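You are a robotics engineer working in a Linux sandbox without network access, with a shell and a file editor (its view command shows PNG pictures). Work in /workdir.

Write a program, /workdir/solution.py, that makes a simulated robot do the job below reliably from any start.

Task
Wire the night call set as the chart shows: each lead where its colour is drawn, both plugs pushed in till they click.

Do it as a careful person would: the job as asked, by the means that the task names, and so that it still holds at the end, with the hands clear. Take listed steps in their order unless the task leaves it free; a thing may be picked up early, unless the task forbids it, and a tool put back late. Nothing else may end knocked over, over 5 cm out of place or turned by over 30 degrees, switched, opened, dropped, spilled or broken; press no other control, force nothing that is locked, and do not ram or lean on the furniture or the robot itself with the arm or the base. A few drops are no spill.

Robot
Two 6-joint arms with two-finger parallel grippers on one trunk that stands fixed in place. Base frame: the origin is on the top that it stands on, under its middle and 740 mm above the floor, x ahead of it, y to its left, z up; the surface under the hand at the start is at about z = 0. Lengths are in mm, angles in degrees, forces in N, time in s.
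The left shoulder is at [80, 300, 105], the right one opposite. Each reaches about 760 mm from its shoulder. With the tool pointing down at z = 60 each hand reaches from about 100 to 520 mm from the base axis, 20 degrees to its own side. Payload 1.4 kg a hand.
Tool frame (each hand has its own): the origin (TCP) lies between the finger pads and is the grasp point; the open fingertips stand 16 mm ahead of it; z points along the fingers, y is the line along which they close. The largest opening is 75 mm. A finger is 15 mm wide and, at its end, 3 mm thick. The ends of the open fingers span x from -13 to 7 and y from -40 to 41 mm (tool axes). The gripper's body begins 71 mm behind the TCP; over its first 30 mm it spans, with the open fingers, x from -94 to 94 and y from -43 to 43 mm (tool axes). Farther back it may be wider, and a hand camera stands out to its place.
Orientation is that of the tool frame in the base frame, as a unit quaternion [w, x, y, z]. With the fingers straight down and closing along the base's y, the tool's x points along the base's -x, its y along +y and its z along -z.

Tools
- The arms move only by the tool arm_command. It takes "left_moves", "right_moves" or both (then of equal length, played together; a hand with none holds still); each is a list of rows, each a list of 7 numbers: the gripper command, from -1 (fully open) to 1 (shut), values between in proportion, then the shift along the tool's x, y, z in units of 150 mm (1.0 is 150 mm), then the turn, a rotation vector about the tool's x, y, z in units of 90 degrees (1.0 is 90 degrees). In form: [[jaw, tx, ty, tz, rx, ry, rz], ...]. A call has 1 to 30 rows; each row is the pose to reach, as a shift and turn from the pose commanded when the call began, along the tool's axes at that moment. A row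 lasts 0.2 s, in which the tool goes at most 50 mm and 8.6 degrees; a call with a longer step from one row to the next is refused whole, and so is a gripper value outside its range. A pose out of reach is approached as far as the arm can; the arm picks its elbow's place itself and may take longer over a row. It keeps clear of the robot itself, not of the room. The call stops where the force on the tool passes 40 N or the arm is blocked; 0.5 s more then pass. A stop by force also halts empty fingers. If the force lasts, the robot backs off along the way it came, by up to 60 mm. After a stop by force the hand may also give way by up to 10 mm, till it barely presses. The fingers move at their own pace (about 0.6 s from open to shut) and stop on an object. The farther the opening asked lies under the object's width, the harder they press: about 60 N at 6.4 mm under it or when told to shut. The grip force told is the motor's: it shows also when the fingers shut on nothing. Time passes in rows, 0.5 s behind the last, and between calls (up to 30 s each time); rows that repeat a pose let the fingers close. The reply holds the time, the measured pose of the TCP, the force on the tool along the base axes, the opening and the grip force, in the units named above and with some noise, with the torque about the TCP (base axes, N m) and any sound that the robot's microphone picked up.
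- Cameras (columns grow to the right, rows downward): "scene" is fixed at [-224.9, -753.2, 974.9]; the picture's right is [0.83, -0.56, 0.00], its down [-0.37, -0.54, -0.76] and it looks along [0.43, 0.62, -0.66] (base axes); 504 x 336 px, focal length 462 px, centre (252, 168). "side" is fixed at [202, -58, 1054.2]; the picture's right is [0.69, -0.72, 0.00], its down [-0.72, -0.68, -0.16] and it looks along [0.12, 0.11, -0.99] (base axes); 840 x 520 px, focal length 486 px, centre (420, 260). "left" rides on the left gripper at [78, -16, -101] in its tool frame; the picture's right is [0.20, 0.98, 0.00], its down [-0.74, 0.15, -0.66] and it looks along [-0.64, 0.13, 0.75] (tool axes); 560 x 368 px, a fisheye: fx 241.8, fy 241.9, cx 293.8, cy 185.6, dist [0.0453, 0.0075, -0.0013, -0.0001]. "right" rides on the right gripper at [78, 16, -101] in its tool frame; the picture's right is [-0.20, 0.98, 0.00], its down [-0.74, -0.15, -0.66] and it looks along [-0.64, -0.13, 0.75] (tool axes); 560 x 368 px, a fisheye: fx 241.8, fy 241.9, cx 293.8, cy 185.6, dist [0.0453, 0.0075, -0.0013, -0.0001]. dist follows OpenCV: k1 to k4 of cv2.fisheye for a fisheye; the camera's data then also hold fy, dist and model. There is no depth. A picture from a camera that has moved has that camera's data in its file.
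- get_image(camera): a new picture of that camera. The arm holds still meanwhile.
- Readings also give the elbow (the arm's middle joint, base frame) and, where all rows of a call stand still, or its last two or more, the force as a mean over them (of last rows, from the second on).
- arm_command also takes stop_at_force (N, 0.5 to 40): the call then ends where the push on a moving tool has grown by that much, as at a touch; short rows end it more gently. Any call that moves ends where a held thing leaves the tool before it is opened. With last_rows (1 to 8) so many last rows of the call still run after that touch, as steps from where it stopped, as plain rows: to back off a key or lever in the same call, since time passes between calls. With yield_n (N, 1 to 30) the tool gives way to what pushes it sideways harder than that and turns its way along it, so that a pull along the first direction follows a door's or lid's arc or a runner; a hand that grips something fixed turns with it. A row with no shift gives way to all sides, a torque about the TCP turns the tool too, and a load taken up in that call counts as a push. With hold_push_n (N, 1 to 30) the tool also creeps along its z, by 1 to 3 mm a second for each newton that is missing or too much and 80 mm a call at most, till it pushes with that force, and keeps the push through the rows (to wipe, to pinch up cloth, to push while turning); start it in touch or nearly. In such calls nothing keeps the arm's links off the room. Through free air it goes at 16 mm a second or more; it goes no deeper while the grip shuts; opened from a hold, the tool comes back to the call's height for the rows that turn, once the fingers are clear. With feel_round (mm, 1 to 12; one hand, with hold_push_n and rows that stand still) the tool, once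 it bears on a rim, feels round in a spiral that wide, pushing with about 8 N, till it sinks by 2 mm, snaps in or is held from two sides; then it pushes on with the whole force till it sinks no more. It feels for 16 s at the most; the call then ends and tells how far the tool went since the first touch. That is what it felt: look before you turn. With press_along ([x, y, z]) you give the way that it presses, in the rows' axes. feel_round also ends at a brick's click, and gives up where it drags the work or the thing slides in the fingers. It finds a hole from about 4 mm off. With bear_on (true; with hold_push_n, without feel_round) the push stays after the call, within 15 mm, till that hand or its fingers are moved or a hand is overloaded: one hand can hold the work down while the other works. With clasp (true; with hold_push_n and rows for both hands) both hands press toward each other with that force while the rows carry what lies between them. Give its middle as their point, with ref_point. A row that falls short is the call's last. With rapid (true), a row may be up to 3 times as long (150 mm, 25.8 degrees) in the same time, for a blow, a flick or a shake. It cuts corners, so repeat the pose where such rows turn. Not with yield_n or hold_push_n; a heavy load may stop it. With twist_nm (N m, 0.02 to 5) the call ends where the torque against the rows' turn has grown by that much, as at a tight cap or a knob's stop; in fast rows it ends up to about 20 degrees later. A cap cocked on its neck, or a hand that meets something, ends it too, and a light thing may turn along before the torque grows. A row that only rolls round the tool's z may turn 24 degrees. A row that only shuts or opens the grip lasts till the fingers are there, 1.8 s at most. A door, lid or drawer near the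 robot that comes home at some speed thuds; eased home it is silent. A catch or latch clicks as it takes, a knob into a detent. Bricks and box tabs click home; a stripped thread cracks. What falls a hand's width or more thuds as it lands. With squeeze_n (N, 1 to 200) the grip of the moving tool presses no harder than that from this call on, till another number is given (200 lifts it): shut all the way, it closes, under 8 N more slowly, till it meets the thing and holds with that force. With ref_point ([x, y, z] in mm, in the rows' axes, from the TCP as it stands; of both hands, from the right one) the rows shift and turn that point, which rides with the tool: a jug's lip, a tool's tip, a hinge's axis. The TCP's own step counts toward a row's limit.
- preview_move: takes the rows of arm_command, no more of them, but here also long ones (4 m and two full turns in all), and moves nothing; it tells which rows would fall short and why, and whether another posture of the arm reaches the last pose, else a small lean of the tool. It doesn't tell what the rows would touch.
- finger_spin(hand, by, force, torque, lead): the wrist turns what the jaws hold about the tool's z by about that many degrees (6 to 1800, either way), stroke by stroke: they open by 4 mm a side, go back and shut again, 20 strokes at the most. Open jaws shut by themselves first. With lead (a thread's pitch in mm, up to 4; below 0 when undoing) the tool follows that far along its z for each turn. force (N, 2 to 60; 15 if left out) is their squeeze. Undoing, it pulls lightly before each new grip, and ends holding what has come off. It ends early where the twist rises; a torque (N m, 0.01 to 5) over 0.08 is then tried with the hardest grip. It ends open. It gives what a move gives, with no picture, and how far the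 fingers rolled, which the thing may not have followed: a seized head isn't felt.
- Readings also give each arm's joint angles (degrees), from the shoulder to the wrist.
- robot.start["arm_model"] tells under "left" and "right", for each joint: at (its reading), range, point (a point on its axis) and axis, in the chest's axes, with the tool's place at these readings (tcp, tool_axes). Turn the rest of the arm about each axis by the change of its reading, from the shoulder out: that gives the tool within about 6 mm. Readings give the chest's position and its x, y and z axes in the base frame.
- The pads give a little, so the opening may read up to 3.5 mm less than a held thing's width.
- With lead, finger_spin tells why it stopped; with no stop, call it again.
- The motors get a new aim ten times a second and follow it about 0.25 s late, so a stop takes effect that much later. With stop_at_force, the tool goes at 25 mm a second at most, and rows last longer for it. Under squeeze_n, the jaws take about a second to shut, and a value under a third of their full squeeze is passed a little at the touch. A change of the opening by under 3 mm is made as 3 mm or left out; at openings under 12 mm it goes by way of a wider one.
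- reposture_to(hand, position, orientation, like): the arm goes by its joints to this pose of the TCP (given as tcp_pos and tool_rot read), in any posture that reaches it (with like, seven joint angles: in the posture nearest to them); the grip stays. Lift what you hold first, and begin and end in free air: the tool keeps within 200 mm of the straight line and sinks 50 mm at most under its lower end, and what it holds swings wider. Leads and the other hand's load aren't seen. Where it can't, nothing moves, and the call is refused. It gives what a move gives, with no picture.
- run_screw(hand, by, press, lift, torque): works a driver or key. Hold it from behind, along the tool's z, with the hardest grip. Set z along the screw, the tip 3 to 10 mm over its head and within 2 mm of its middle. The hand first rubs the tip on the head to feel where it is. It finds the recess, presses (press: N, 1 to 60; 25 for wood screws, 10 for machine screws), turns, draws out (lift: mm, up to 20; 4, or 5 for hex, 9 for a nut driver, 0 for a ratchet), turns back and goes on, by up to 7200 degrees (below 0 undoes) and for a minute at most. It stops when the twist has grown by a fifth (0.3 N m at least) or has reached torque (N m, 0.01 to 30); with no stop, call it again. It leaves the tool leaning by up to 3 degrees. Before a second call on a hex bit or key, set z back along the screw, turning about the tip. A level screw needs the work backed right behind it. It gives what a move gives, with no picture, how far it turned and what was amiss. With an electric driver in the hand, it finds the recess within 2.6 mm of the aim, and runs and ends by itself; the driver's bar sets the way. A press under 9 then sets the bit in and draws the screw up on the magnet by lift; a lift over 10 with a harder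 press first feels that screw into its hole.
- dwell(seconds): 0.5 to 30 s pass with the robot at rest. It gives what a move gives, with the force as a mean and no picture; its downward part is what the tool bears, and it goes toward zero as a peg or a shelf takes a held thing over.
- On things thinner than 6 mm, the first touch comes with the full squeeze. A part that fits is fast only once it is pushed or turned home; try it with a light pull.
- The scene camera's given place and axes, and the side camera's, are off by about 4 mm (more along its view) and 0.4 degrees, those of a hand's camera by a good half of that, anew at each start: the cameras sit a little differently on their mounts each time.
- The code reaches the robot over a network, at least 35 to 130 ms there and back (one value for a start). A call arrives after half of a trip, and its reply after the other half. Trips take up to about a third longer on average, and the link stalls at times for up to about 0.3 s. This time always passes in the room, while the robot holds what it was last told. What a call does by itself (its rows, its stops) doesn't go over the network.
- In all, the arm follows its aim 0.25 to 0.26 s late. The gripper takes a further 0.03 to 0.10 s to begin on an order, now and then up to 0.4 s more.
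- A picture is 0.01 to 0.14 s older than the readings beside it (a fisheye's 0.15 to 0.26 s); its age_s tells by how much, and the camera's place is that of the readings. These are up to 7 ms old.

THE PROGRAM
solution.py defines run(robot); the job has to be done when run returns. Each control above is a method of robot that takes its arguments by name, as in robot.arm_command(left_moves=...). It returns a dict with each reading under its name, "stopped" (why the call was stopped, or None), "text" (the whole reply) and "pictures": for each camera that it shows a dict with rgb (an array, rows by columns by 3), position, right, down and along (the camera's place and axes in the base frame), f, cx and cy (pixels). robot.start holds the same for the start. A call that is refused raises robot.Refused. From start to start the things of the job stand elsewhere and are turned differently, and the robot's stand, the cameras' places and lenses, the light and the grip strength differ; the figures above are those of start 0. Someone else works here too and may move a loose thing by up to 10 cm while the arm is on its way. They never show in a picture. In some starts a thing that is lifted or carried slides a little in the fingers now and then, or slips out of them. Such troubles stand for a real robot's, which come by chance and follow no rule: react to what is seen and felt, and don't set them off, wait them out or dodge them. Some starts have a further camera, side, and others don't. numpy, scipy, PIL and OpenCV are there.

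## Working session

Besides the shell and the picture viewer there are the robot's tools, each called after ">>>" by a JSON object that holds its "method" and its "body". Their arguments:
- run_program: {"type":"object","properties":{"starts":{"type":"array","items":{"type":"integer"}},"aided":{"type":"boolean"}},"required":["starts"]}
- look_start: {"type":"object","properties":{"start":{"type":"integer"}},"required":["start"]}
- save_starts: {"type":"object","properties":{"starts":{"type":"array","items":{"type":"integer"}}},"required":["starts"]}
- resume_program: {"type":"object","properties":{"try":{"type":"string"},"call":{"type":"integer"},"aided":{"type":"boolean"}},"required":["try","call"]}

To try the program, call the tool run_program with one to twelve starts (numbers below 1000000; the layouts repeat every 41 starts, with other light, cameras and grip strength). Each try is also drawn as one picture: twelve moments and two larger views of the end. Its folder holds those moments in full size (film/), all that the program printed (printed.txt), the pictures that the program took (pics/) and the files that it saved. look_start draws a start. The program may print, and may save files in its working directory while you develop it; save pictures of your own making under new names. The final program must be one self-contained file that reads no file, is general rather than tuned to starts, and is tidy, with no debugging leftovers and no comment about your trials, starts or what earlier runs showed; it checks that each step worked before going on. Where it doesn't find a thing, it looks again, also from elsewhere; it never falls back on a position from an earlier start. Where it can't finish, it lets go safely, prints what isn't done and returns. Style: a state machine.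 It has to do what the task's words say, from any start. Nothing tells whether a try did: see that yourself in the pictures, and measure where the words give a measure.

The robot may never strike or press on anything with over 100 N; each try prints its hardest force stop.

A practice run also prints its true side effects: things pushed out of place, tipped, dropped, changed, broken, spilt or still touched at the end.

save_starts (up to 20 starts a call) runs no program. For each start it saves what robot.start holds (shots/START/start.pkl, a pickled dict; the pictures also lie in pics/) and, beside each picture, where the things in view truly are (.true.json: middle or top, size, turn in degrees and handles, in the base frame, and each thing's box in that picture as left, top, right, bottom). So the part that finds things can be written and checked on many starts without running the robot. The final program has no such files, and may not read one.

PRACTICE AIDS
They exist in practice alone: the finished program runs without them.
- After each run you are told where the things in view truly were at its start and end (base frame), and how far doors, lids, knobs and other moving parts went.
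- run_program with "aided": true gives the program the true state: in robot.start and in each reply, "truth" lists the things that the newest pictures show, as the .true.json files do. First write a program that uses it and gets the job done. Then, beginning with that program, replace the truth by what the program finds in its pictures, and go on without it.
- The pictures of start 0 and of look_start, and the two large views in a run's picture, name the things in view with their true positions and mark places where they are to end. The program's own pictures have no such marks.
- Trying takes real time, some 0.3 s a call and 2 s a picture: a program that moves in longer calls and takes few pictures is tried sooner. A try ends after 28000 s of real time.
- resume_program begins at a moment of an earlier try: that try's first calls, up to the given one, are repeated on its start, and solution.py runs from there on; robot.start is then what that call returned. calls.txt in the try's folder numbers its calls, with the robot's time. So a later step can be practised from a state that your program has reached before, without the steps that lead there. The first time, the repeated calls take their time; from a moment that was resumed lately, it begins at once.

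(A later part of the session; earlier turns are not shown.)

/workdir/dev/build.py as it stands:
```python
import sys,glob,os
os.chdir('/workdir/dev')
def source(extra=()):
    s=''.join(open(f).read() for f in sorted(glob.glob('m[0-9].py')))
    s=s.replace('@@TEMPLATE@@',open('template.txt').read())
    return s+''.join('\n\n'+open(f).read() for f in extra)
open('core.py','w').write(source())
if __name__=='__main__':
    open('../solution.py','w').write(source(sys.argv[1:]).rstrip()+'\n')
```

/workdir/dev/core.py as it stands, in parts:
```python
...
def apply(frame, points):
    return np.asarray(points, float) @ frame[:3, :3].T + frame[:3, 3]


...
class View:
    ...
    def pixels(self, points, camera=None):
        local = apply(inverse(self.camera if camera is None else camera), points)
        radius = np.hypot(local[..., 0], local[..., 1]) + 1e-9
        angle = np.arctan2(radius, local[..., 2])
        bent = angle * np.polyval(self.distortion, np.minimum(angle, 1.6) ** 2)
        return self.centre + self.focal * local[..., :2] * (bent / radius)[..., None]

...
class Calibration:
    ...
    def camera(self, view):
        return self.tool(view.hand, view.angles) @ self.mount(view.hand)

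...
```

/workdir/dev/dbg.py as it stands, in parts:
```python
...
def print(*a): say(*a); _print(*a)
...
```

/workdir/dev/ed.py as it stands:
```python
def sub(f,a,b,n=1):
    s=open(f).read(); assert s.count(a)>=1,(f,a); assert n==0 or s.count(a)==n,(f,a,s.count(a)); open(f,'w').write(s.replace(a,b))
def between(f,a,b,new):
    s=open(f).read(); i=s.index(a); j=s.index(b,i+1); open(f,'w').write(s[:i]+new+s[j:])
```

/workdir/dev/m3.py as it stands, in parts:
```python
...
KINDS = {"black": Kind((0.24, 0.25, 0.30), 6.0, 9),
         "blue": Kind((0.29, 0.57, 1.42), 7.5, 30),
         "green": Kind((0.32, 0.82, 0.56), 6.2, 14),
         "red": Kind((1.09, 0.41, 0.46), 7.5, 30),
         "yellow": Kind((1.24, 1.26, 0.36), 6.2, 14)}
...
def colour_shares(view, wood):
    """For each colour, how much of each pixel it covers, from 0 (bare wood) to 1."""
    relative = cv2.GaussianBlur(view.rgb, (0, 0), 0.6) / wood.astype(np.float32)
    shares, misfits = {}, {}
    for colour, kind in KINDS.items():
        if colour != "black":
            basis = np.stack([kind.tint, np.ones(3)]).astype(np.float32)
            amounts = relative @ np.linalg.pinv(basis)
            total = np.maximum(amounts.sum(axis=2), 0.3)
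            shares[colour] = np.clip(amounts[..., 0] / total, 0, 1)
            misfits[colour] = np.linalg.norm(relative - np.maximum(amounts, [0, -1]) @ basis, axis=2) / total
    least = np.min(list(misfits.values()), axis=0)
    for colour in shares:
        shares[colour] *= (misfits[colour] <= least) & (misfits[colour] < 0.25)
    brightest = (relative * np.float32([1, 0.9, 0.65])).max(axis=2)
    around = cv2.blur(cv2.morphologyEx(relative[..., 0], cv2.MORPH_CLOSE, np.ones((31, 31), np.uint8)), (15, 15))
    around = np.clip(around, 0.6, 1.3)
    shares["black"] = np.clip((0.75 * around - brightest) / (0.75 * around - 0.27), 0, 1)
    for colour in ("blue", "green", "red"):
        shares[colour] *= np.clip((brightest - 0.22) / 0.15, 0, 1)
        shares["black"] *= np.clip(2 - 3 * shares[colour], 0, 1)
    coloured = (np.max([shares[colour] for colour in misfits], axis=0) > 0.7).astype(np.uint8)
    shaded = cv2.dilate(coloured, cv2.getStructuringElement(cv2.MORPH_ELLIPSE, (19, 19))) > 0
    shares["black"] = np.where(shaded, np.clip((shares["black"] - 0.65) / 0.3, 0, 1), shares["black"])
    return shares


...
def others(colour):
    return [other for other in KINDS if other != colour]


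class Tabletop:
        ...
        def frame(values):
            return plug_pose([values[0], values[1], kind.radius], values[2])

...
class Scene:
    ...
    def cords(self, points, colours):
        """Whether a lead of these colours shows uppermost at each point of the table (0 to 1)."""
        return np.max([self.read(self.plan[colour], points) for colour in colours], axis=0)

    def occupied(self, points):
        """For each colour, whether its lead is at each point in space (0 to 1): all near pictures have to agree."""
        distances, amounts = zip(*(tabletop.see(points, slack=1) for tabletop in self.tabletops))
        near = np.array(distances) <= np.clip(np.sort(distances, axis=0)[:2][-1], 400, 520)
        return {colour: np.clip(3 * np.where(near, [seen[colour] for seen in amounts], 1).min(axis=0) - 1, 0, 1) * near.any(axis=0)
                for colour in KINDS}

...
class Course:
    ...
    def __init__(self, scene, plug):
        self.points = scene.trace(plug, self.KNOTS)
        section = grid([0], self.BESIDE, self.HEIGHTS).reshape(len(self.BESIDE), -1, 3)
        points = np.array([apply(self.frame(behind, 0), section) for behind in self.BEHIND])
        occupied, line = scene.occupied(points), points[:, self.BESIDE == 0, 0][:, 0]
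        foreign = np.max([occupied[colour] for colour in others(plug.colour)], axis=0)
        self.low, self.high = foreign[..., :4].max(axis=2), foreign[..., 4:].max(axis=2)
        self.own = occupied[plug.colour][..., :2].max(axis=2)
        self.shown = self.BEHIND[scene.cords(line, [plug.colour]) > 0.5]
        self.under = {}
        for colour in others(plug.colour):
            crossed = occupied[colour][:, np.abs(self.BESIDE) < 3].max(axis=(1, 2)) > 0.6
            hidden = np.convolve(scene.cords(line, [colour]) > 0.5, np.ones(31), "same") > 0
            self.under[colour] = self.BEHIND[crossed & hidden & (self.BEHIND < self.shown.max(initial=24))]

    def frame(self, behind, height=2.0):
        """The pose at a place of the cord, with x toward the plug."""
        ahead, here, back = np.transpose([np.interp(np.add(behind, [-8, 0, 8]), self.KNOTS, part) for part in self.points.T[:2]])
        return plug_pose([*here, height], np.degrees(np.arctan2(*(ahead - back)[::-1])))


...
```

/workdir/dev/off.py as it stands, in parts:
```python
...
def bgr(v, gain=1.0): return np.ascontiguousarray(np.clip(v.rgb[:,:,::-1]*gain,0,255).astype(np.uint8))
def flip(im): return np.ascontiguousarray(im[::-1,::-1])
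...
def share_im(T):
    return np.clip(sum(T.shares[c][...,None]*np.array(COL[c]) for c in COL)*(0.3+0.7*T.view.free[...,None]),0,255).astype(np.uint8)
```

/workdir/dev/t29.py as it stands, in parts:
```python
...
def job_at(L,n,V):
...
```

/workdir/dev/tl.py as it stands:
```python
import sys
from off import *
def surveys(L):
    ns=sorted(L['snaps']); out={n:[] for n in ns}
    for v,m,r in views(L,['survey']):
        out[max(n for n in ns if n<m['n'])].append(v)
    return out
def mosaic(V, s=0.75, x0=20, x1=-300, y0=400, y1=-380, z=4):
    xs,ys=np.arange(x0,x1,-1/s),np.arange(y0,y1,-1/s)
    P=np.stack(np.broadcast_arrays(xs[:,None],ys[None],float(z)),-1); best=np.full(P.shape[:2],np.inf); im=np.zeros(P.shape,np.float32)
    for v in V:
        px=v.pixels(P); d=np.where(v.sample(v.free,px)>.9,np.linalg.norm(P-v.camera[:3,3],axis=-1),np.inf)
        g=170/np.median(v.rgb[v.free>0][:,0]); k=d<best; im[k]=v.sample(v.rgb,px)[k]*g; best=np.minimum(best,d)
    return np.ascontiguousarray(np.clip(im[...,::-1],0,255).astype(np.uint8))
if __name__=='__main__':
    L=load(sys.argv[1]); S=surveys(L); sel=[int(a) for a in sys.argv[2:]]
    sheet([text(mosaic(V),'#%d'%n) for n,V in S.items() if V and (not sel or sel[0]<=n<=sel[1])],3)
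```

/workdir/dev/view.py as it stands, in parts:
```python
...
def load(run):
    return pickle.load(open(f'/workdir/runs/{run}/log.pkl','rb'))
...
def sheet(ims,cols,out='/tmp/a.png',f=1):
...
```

View /tmp/b.png

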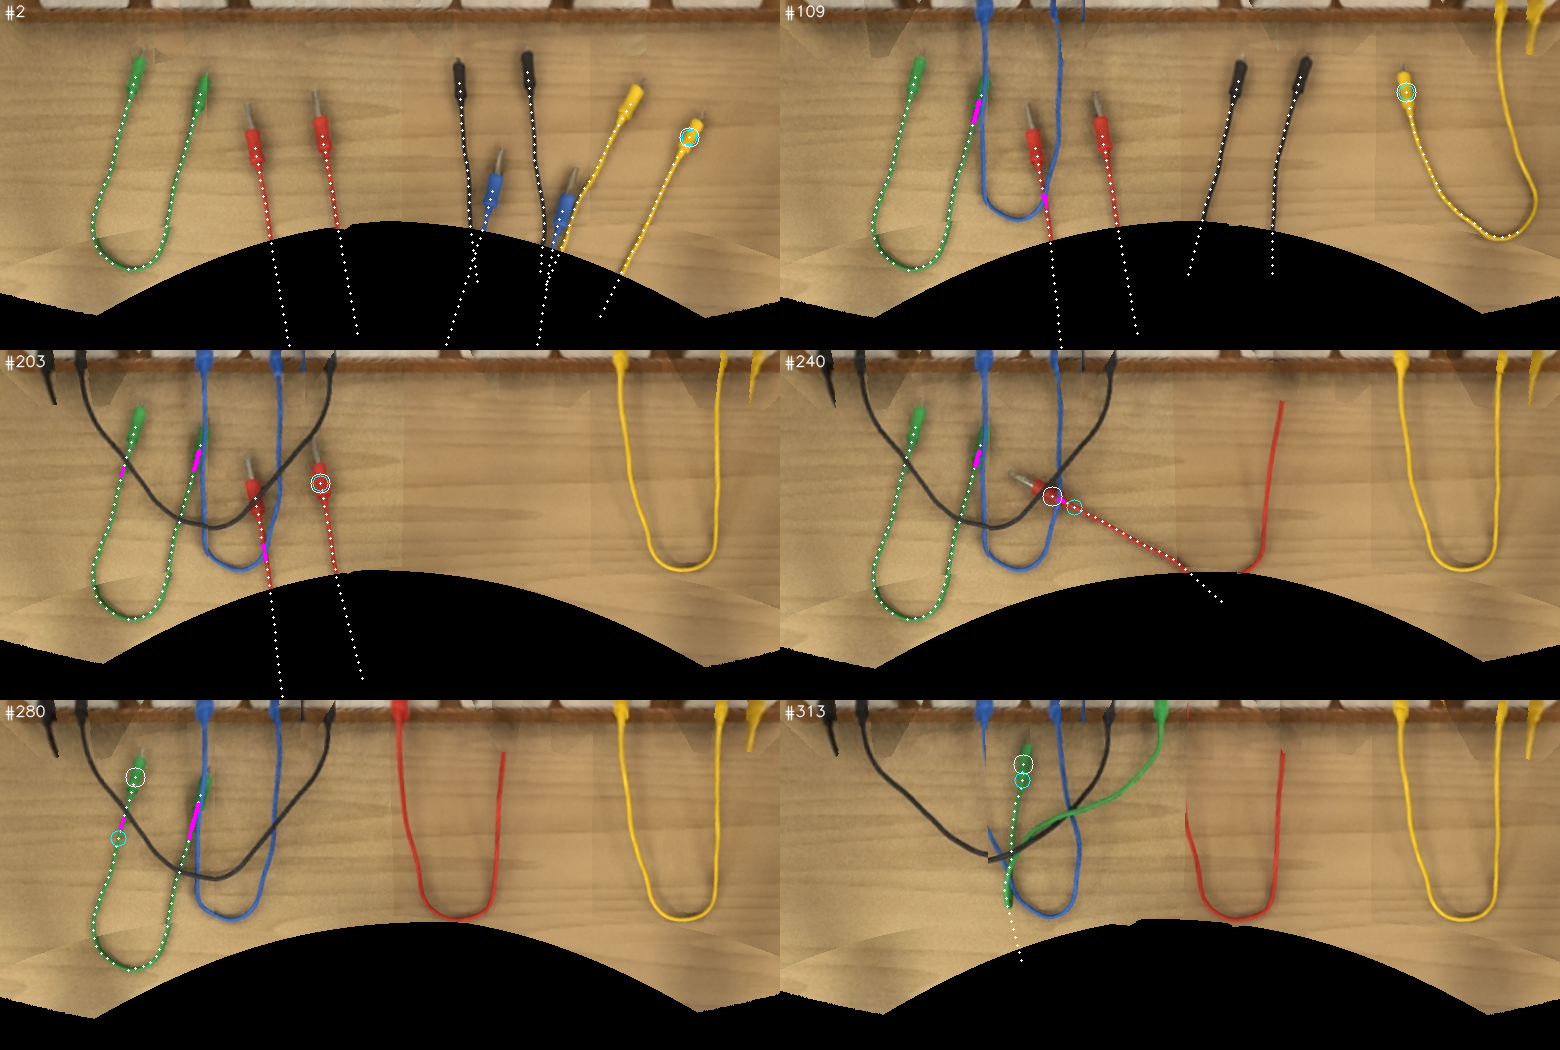

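View /tmp/a.png

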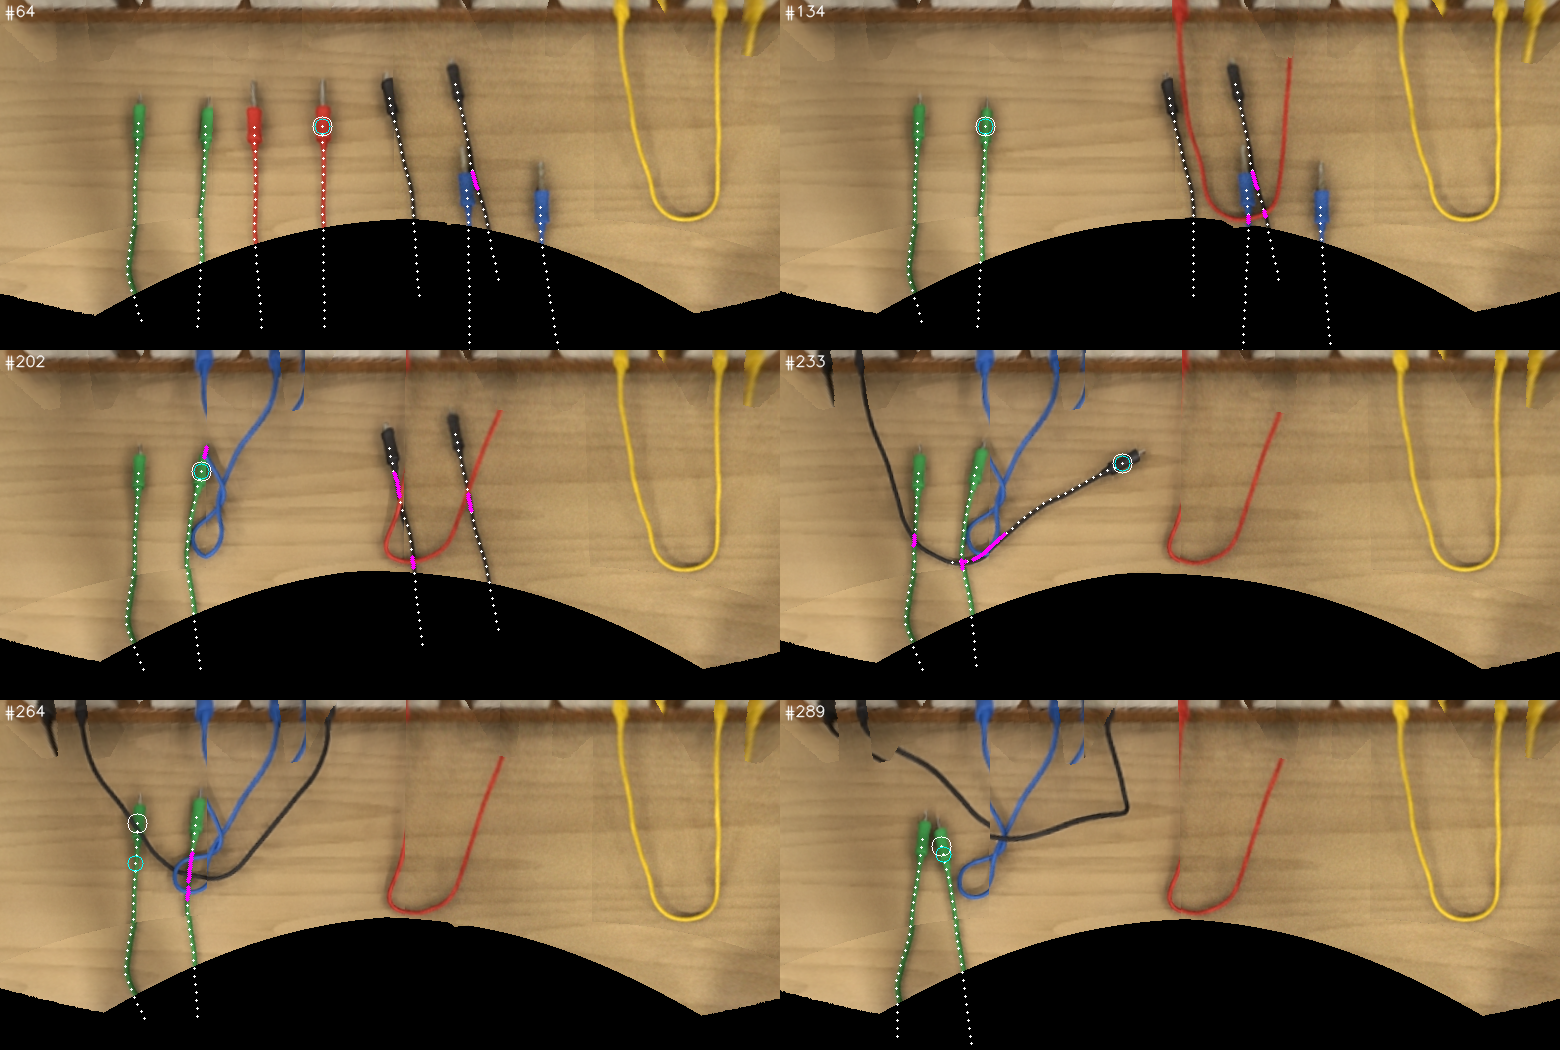

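```bash
cd /workdir/dev; cat > t34.py <<'EOF'
from t29 import *
L=load(sys.argv[1]); S=surveys(L); n=int(sys.argv[2]); V=S[n]; job=job_at(L,n,V); c=apply(np.eye(4),[float(sys.argv[3]),float(sys.argv[4]),0]); ims=[]
for T in job.scene.tabletops:
    v=T.view; p=np.round(v.pixels(c)).astype(int); d=np.linalg.norm(v.camera[:3,3]-c); print(v.camera[:3,3],d)
    if d>520: continue
    sl=(slice(max(p[1]-50,0),p[1]+50),slice(max(p[0]-70,0),p[0]+70))
    ims+=[flip(cv2.resize(im[sl],None,fx=4,fy=4,interpolation=cv2.INTER_NEAREST)) for im in (bgr(v),share_im(T))]
sheet(ims,2)
EOF
python3 t34.py 017_start17 240 -130 220
```

```text
[-235.3   288.52  254.57] 283.8856040631348
[-232.95  -95.22  253.6 ] 417.4611621126374
[-237.3    96.74  255.08] 302.9402581163937
[-233.06 -290.81  251.63] 578.6719424594278
```

View /tmp/a.png

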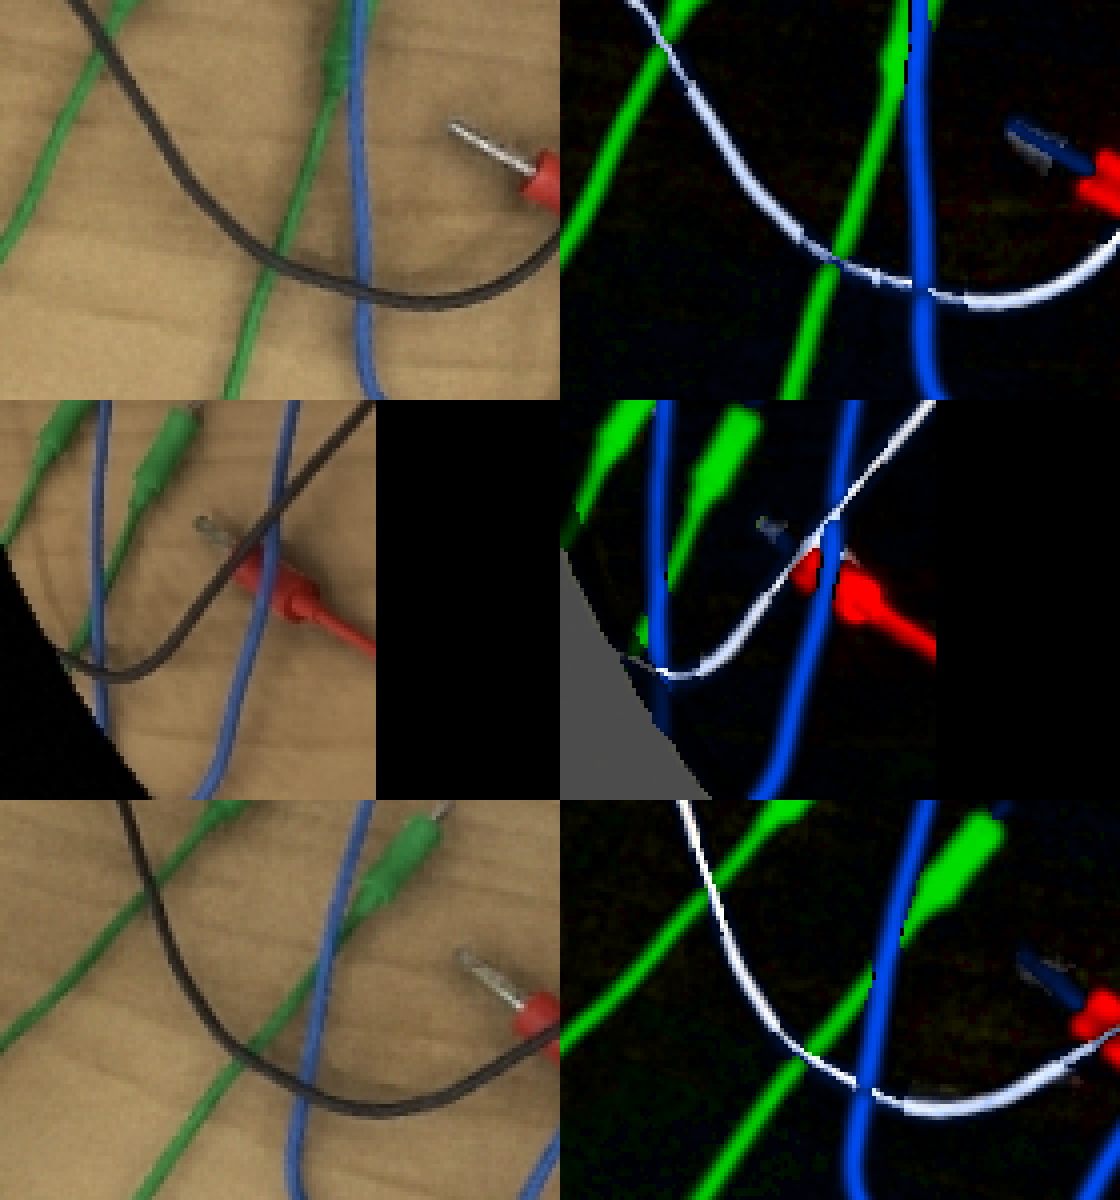

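```bash
cd /workdir/dev; python3 - <<'EOF'
from ed import *
sub('m3.py','''    shaded = cv2.dilate(coloured, cv2.getStructuringElement(cv2.MORPH_ELLIPSE, (19, 19))) > 0''','''    shaded = cv2.dilate(cv2.erode(coloured, np.ones((5, 5))), cv2.getStructuringElement(cv2.MORPH_ELLIPSE, (23, 23))) > 0''')
between('m3.py','        occupied, line = scene.occupied','    def frame(self, behind','''        occupied, line = scene.occupied(points), points[:, np.abs(self.BESIDE) < 2, 0]
        foreign = np.max([occupied[colour] for colour in others(plug.colour)], axis=0)
        self.low, self.high = foreign[..., :4].max(axis=2), foreign[..., 4:].max(axis=2)
        self.own = occupied[plug.colour][..., :2].max(axis=2)
        uppermost = {colour: scene.cords(line, [colour]).mean(axis=1) for colour in KINDS}
        self.shown = self.BEHIND[uppermost[plug.colour] > 0.5]
        self.under = {}
        for colour in others(plug.colour):
            hidden = uppermost[colour] > np.maximum(uppermost[plug.colour], 0.3)
            crossed = occupied[colour][:, np.abs(self.BESIDE) < 3].max(axis=(1, 2)) > 0.5
            crossed &= np.convolve(hidden, np.ones(31), "same") > 0
            self.under[colour] = self.BEHIND[(hidden | crossed) & (self.BEHIND < self.shown.max(initial=24))]

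''')
EOF
python3 t29.py 017_start17 203 240 280 313; cp /tmp/a.png /tmp/b.png;  python3 t29.py 017_start16 2 155 192 270 312 348 ; cp /tmp/a.png /tmp/c.png; python3 t29.py 016_start1 2 74 111 219 300 336; python3 -c "
import cv2,numpy as np
cv2.imwrite('/tmp/b.png',np.vstack([cv2.imread('/tmp/b.png'),cv2.imread('/tmp/c.png')]))"
```

```text
# 203 [0, 1, 2, 3, 8, 9] gre(-57,264,-15) gre(-75,199,-15) red(-113,79,10) red(-128,144,10) 
    1.3+0.1s right red(-113,79,10) behind 0 turned 0 runup 0 way 0 round 1 roll 38 -> 6 thread 0 pull 27
# 240 [0, 1, 2, 3, 6, 8, 9] gre(-57,264,-15) gre(-75,199,-14) red(-125,129,63) 
    1.1+0.1s right red(-125,129,63) behind 0 turned 0 runup 24 way 0 round 0 roll 38 -> 5 thread 0 pull 69
# 280 [0, 1, 2, 3, 5, 6, 8, 9] gre(-75,199,-15) gre(-57,264,-15) 
    0.8+0.0s left green(-57,264,-15) behind 0 turned 0 runup 64 way 0 round 1 roll -30 -> 4 thread 0 pull 91
# 313 [0, 1, 2, 3, 4, 5, 6, 8, 9] gre(-44,156,-6) 
    0.7+0.1s left green(-44,156,-6) behind 0 turned 0 runup 16 way 1 round 0 roll -38 -> 7 thread 50 pull 0
# 2 [] bla(-61,-110,23) bla(-88,-48,23) blu(-197,-100,20) blu(-169,-157,18) gre(-69,216,15) gre(-50,150,16) red(-152,147,25) red(-122,85,26) yel(-146,-217,-24) yel(-175,-279,-20) 
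    3.7+0.5s right yellow(-175,-279,-20) behind 0 turned 0 runup 0 way 0 round 0 roll 38 -> 9 thread 1 pull 0
# 155 [5, 6, 8, 9] bla(-88,-49,24) bla(-61,-110,23) blu(-196,-101,20) blu(-169,-158,21) gre(-101,169,56) gre(-50,130,60) 
    2.9+0.4s left green(-50,130,60) behind 0 turned 0 runup 0 way 0 round 0 roll -38 -> 7 thread 0 pull 0
# 192 [5, 6, 7, 8, 9] bla(-89,-49,24) bla(-60,-112,23) blu(-199,-101,20) blu(-169,-158,21) gre(-101,122,73) 
    2.8+0.4s right green(-101,122,73) behind 0 turned 0 runup 0 way 0 round 0 roll 30 -> 4 thread 0 pull 0
# 270 [2, 4, 5, 6, 7, 8, 9] bla(-104,-125,-78) bla(-74,-48,-20) blu(-201,-82,-110) 
    1.2+0.2s left blue(-201,-82,-110) behind 0 turned 0 runup 112 way 16 round 0 roll -38 -> 1 thread 0 pull 147
# 312 [1, 2, 4, 5, 6, 7, 8, 9] bla(-116,-102,-98) bla(-156,-20,-90) 
    0.8+0.0s left black(-156,-20,-90) behind 0 turned 0 runup 24 way 2 round 0 roll -38 -> 0 thread 2 pull 50
# 348 [0, 1, 2, 4, 5, 6, 7, 8, 9] bla(-111,-53,-97) 
    0.6+0.0s left black(-111,-53,-97) behind 0 turned 0 runup 96 way 2 round 0 roll -30 -> 3 thread 0 pull 122
# 2 [] bla(-64,-91,7) bla(-56,-158,6) blu(-148,-84,-9) blu(-158,-152,-8) gre(-109,277,-3) gre(-106,344,-2) red(-133,159,13) red(-117,93,13) yel(-58,-309,2) yel(-61,-241,2) 
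    2.5+0.2s right yellow(-58,-309,2) behind 0 turned 0 runup 8 way 0 round 0 roll 38 -> 9 thread 0 pull 0
# 74 [8, 9] bla(-64,-91,6) bla(-56,-158,6) blu(-148,-84,-9) blu(-158,-152,-9) gre(-109,276,-3) gre(-106,344,-3) red(-117,93,12) red(-133,159,13) 
    2.2+0.2s left blue(-148,-84,-9) behind 0 turned 0 runup 16 way 1 round 0 roll -38 -> 1 thread 0 pull 29
# 111 [1, 8, 9] bla(-63,-90,2) bla(-56,-158,6) blu(-161,-112,-83) gre(-109,276,-3) gre(-106,344,-3) red(-133,159,13) red(-117,93,13) 
    1.8+0.2s left blue(-161,-112,-83) behind 0 turned 0 runup 32 way 3 round 0 roll -38 -> 2 thread 0 pull 0
# 219 [0, 1, 2, 3, 8, 9] gre(-110,276,-3) gre(-106,344,-2) red(-117,94,12) red(-133,159,11) 
    1.2+0.1s left red(-117,94,12) behind 0 turned 0 runup 0 way 0 round 1 roll -38 -> 6 thread 0 pull 35
# 300 [0, 1, 2, 3, 5, 6, 8, 9] gre(-110,276,-2) gre(-106,344,-3) 
    0.8+0.0s left green(-110,276,-2) behind 0 turned 0 runup 16 way 1 round 0 roll -38 -> 7 thread 0 pull 39
# 336 [0, 1, 2, 3, 5, 6, 7, 8, 9] gre(-160,98,85) 
    0.7+0.0s right green(-160,98,85) behind 0 turned 0 runup 32 way 5 round 0 roll 30 -> 4 thread 0 pull 59
```

View /tmp/b.png

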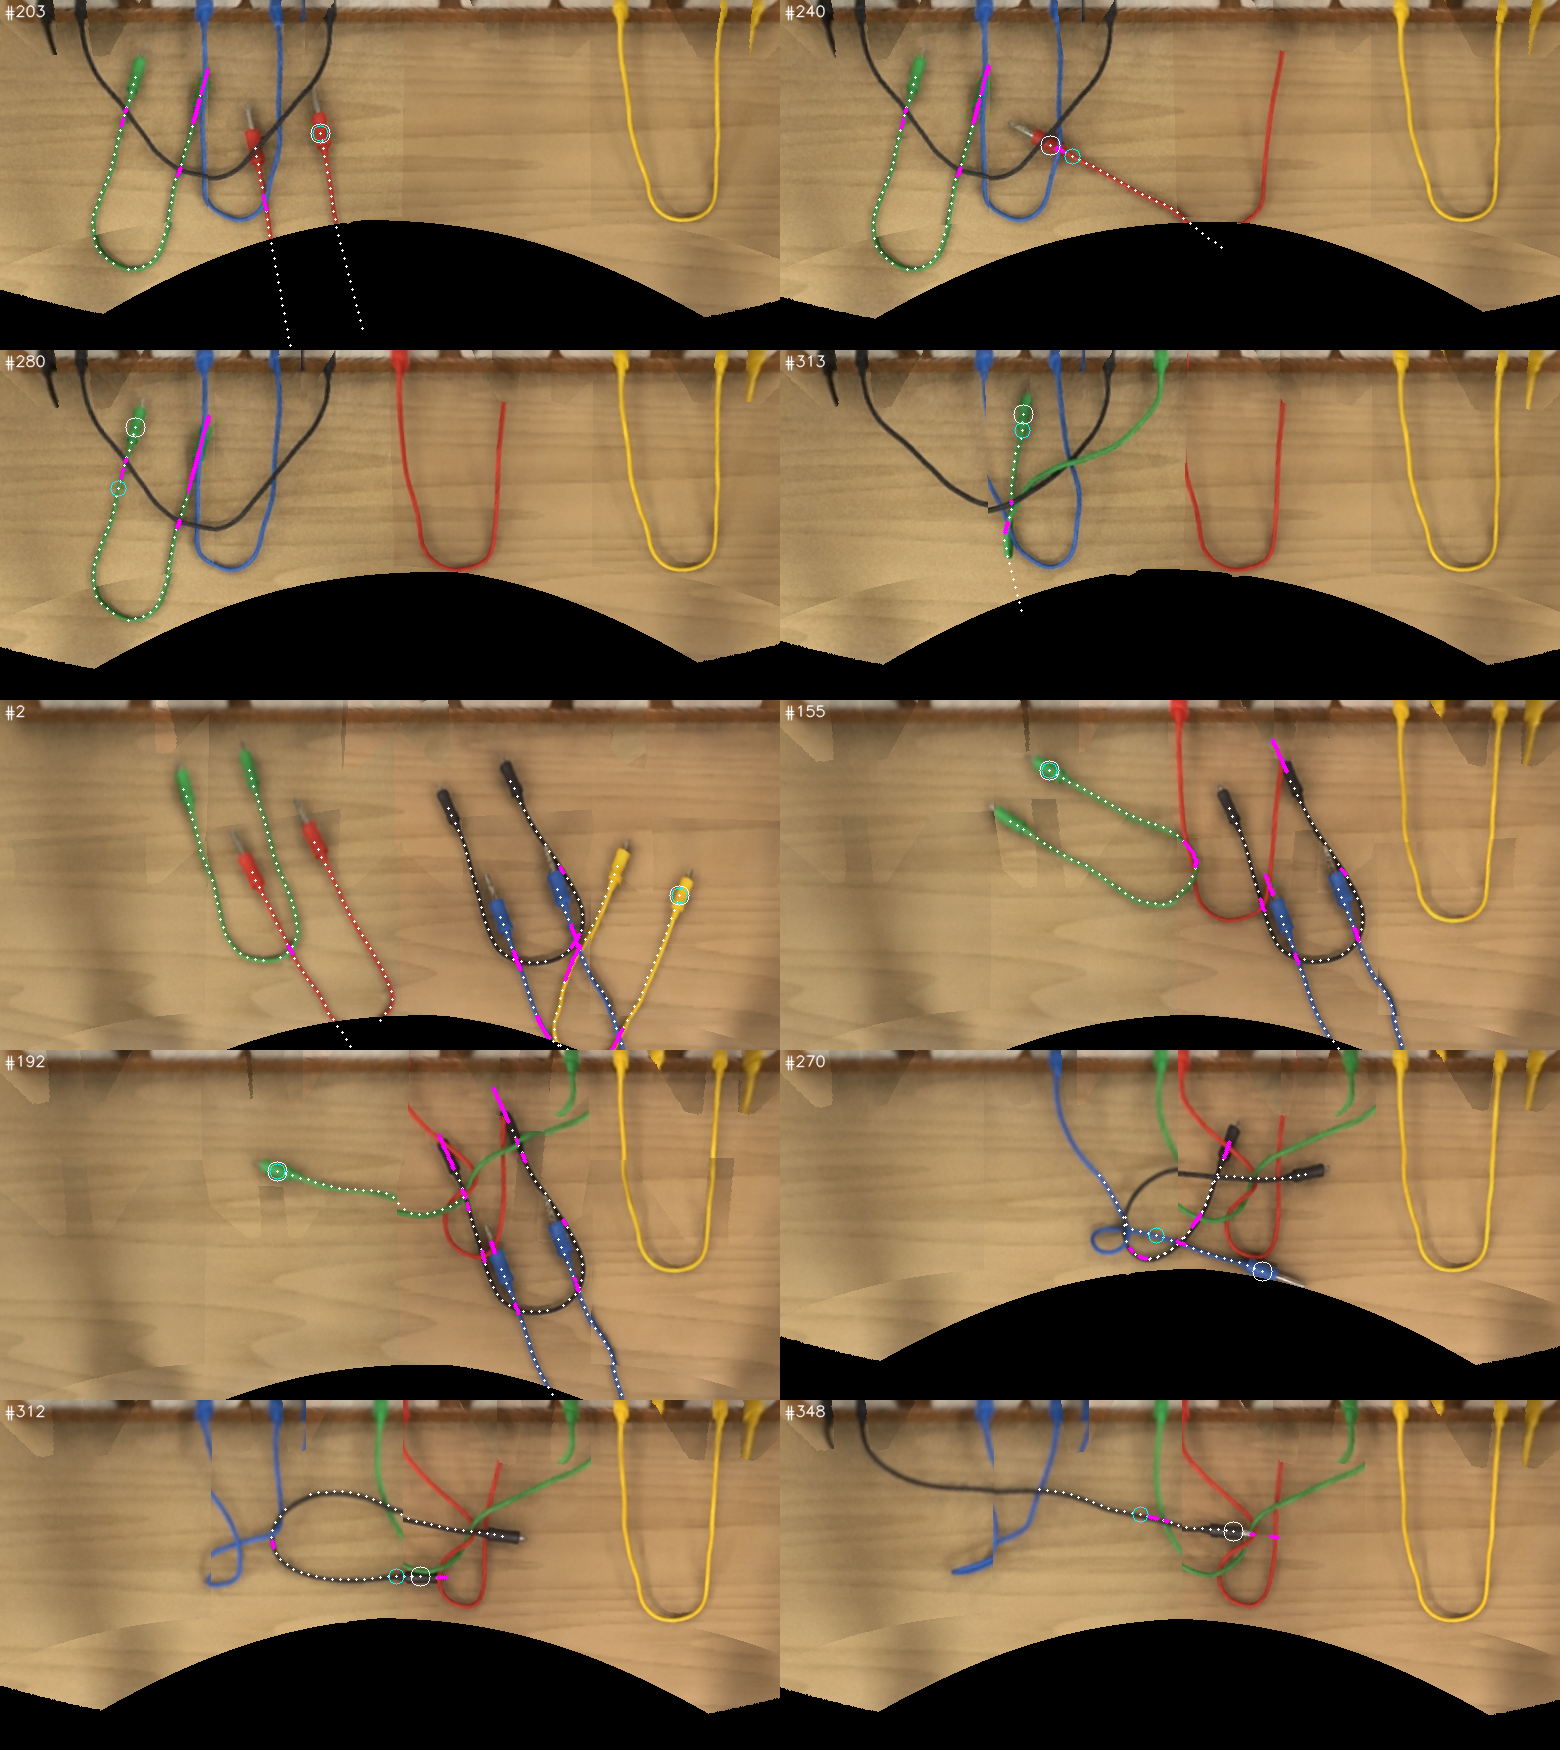

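View /tmp/a.png

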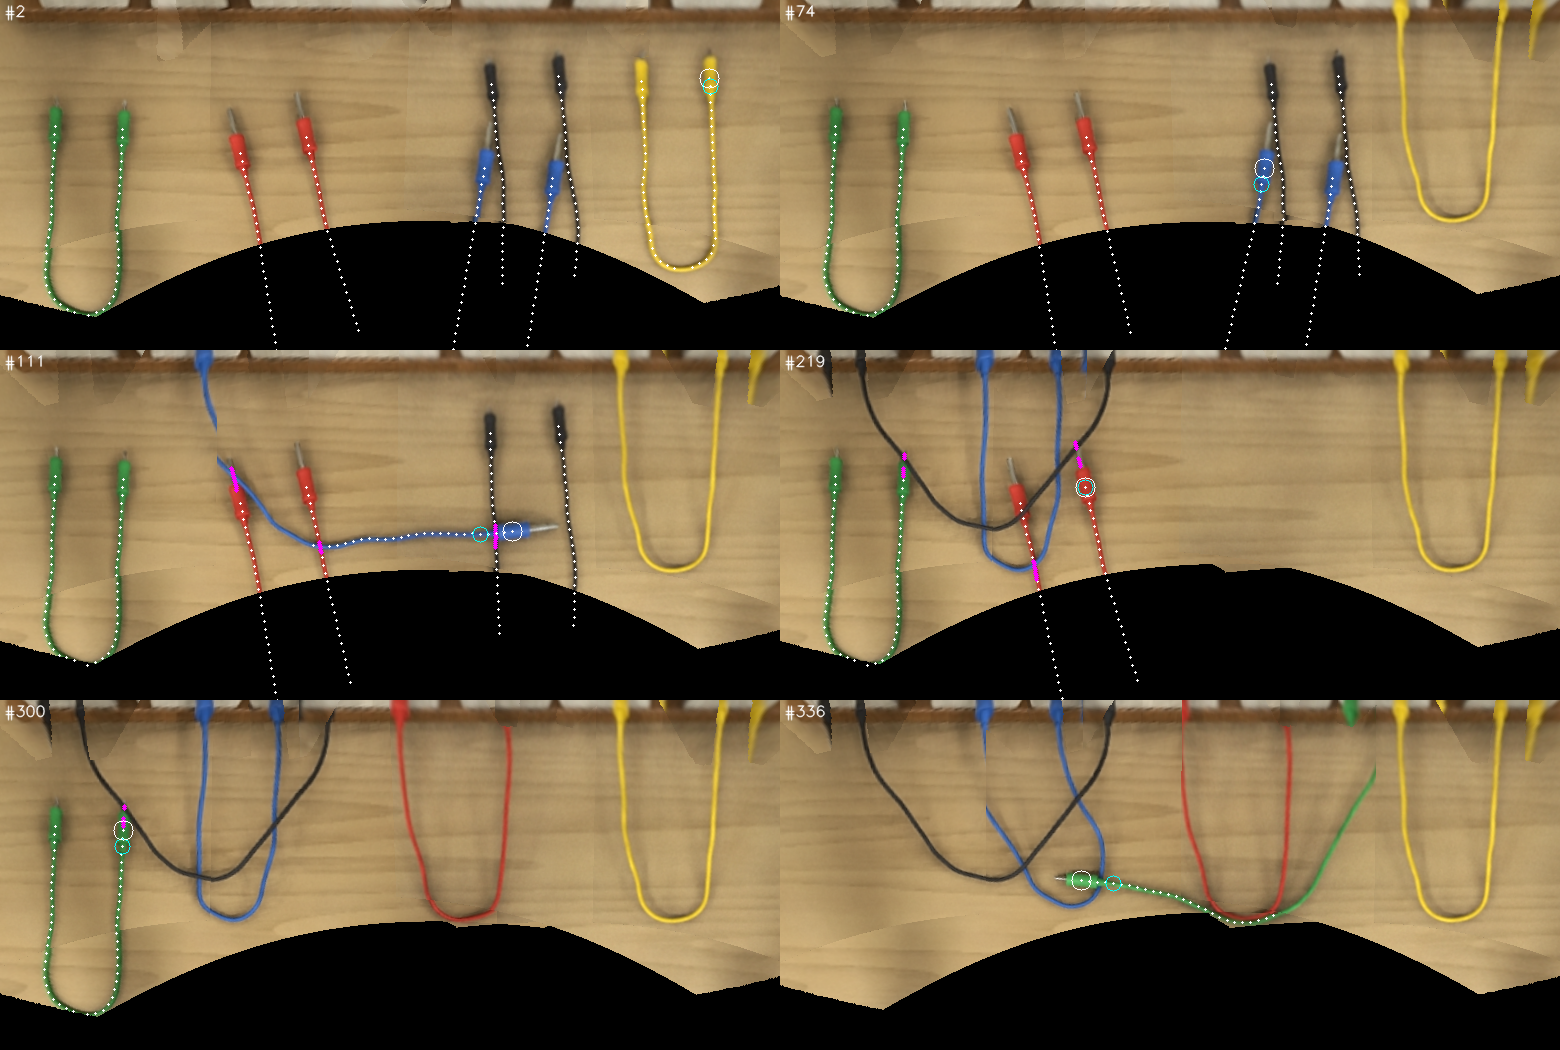

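```bash
cd /workdir/dev; python3 build.py dbg.py
```

```text
(no output)
```

>>> {"method": "run_program", "body": {"starts": [16,17], "aided": true}}

```text
start 16: the program ran to its end; ended at 917 s after 735 calls; force stops 0; side effects: none; picture: runs/018_start16/film.png
truly, at the start (base frame, mm): black lead middle [300.0, -75.0, 5.0]; black plug middle [387.0, 1.0, 6.0], turned -66.0 degrees; black plug middle [415.0, -61.0, 6.0], turned -66.0 degrees; blue lead middle [187.0, -122.0, 4.0]; blue plug middle [288.0, -48.0, 8.0], turned -70.0 degrees; blue plug middle [315.0, -105.0, 8.0], turned -72.0 degrees; red lead middle [238.0, 114.0, 3.0]; red plug middle [332.0, 202.0, 8.0], turned -64.0 degrees; red plug middle [363.0, 139.0, 8.0], turned -64.0 degrees; green lead middle [307.0, 200.0, 3.0]; green plug middle [408.0, 266.0, 6.0], turned -74.0 degrees; green plug middle [426.0, 201.0, 6.0], turned -74.0 degrees; yellow lead middle [211.0, -156.0, 2.0]; yellow plug middle [331.0, -170.0, 6.0], turned -113.0 degrees; yellow plug middle [303.0, -231.0, 6.0], turned -110.0 degrees
truly, at the end (base frame, mm): black lead middle [434.0, 329.0, 58.0]; black plug middle [400.0, 260.0, 44.0], turned -45.0 degrees; black plug middle [460.0, 364.0, 42.0], turned 94.0 degrees; blue lead middle [419.0, 243.0, 38.0]; blue plug middle [470.0, 260.0, 42.0], turned -90.0 degrees; blue plug middle [470.0, 168.0, 42.0], turned -91.0 degrees; red lead middle [352.0, -6.0, 16.0]; red plug middle [470.0, 36.0, 42.0], turned -90.0 degrees; red plug middle [470.0, -55.0, 42.0], turned -90.0 degrees; green lead middle [392.0, -32.0, 27.0]; green plug middle [462.0, 80.0, 42.0], turned 91.0 degrees; green plug middle [462.0, -139.0, 42.0], turned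 89.0 degrees; yellow lead middle [349.0, -222.0, 24.0]; yellow plug middle [462.0, -181.0, 42.0], turned -90.0 degrees; yellow plug middle [462.0, -265.0, 42.0], turned -90.0 degrees
trouble in grip: the fingers are shut on 1.0 mm
trouble in reach_down: the left hand is held back
trouble in reach_down: the fingers are held off the green lead
trouble in reach_down: the fingers are held off the blue lead
trouble in grip: the fingers are shut on 0.0 mm
trouble in grip: the fingers are shut on 2.1 mm
trouble in approach: the black lead isn't where it was
trouble in reach_down: the fingers are held off the black lead
trouble in choose: no plug can be reached
trouble in choose: no plug can be reached
Not wired: black
FILLED [0, 1, 2, 4, 5, 6, 7, 8, 9] troubles 10 rounds 27

start 17: the program ran to its end; ended at 945 s after 747 calls; force stops 0; side effects: none; picture: runs/018_start17/film.png
truly, at the start (base frame, mm): black lead middle [306.0, -105.0, 2.0]; black plug middle [413.0, -60.0, 6.0], turned -86.0 degrees; black plug middle [424.0, -128.0, 6.0], turned -84.0 degrees; blue lead middle [185.0, -99.0, 3.0]; blue plug middle [313.0, -95.0, 8.0], turned -103.0 degrees; blue plug middle [294.0, -166.0, 8.0], turned -106.0 degrees; red lead middle [241.0, 90.0, 3.0]; red plug middle [356.0, 146.0, 8.0], turned -79.0 degrees; red plug middle [369.0, 79.0, 8.0], turned -79.0 degrees; green lead middle [300.0, 261.0, 2.0]; green plug middle [420.0, 264.0, 6.0], turned -105.0 degrees; green plug middle [402.0, 198.0, 6.0], turned -105.0 degrees; yellow lead middle [274.0, -210.0, 2.0]; yellow plug middle [394.0, -232.0, 6.0], turned -119.0 degrees; yellow plug middle [360.0, -292.0, 6.0], turned -119.0 degrees
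truly, at the end (base frame, mm): black lead middle [364.0, 50.0, 13.0]; black plug middle [426.0, -50.0, 6.0], turned -128.0 degrees; black plug middle [459.0, 74.0, 42.0], turned -89.0 degrees; blue lead middle [364.0, 57.0, 12.0]; blue plug middle [415.0, -78.0, 8.0], turned -155.0 degrees; blue plug middle [470.0, 118.0, 42.0], turned -90.0 degrees; red lead middle [352.0, -64.0, 19.0]; red plug middle [470.0, -14.0, 42.0], turned -89.0 degrees; red plug middle [470.0, -105.0, 42.0], turned -90.0 degrees; green lead middle [364.0, -74.0, 22.0]; green plug middle [462.0, 30.0, 42.0], turned -90.0 degrees; green plug middle [462.0, -189.0, 42.0], turned -91.0 degrees; yellow lead middle [350.0, -277.0, 25.0]; yellow plug middle [462.0, -231.0, 42.0], turned -90.0 degrees; yellow plug middle [462.0, -315.0, 42.0], turned -90.0 degrees
trouble in reach_down: the fingers are held off the blue lead
trouble in approach: the blue lead isn't where it was
trouble in approach: the blue lead isn't where it was
trouble in approach: the blue lead isn't where it was
trouble in approach: the blue lead isn't where it was
trouble in approach: the blue lead isn't where it was
trouble in approach: the blue lead isn't where it was
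trouble in approach: the blue lead isn't where it was
trouble in approach: the blue lead isn't where it was
trouble in approach: the blue lead isn't where it was
trouble in approach: the blue lead isn't where it was
trouble in reach_down: the fingers are held off the blue lead
trouble in reach_down: the left hand is held back
trouble in reach_down: the fingers are held off the blue lead
trouble in reach_down: the fingers are held off the black lead
trouble in lay_down: the left hand is held back
trouble in grip: the fingers are shut on 0.0 mm
Not wired: black, blue
FILLED [2, 3, 4, 5, 6, 7, 8, 9] troubles 17 rounds 27
```

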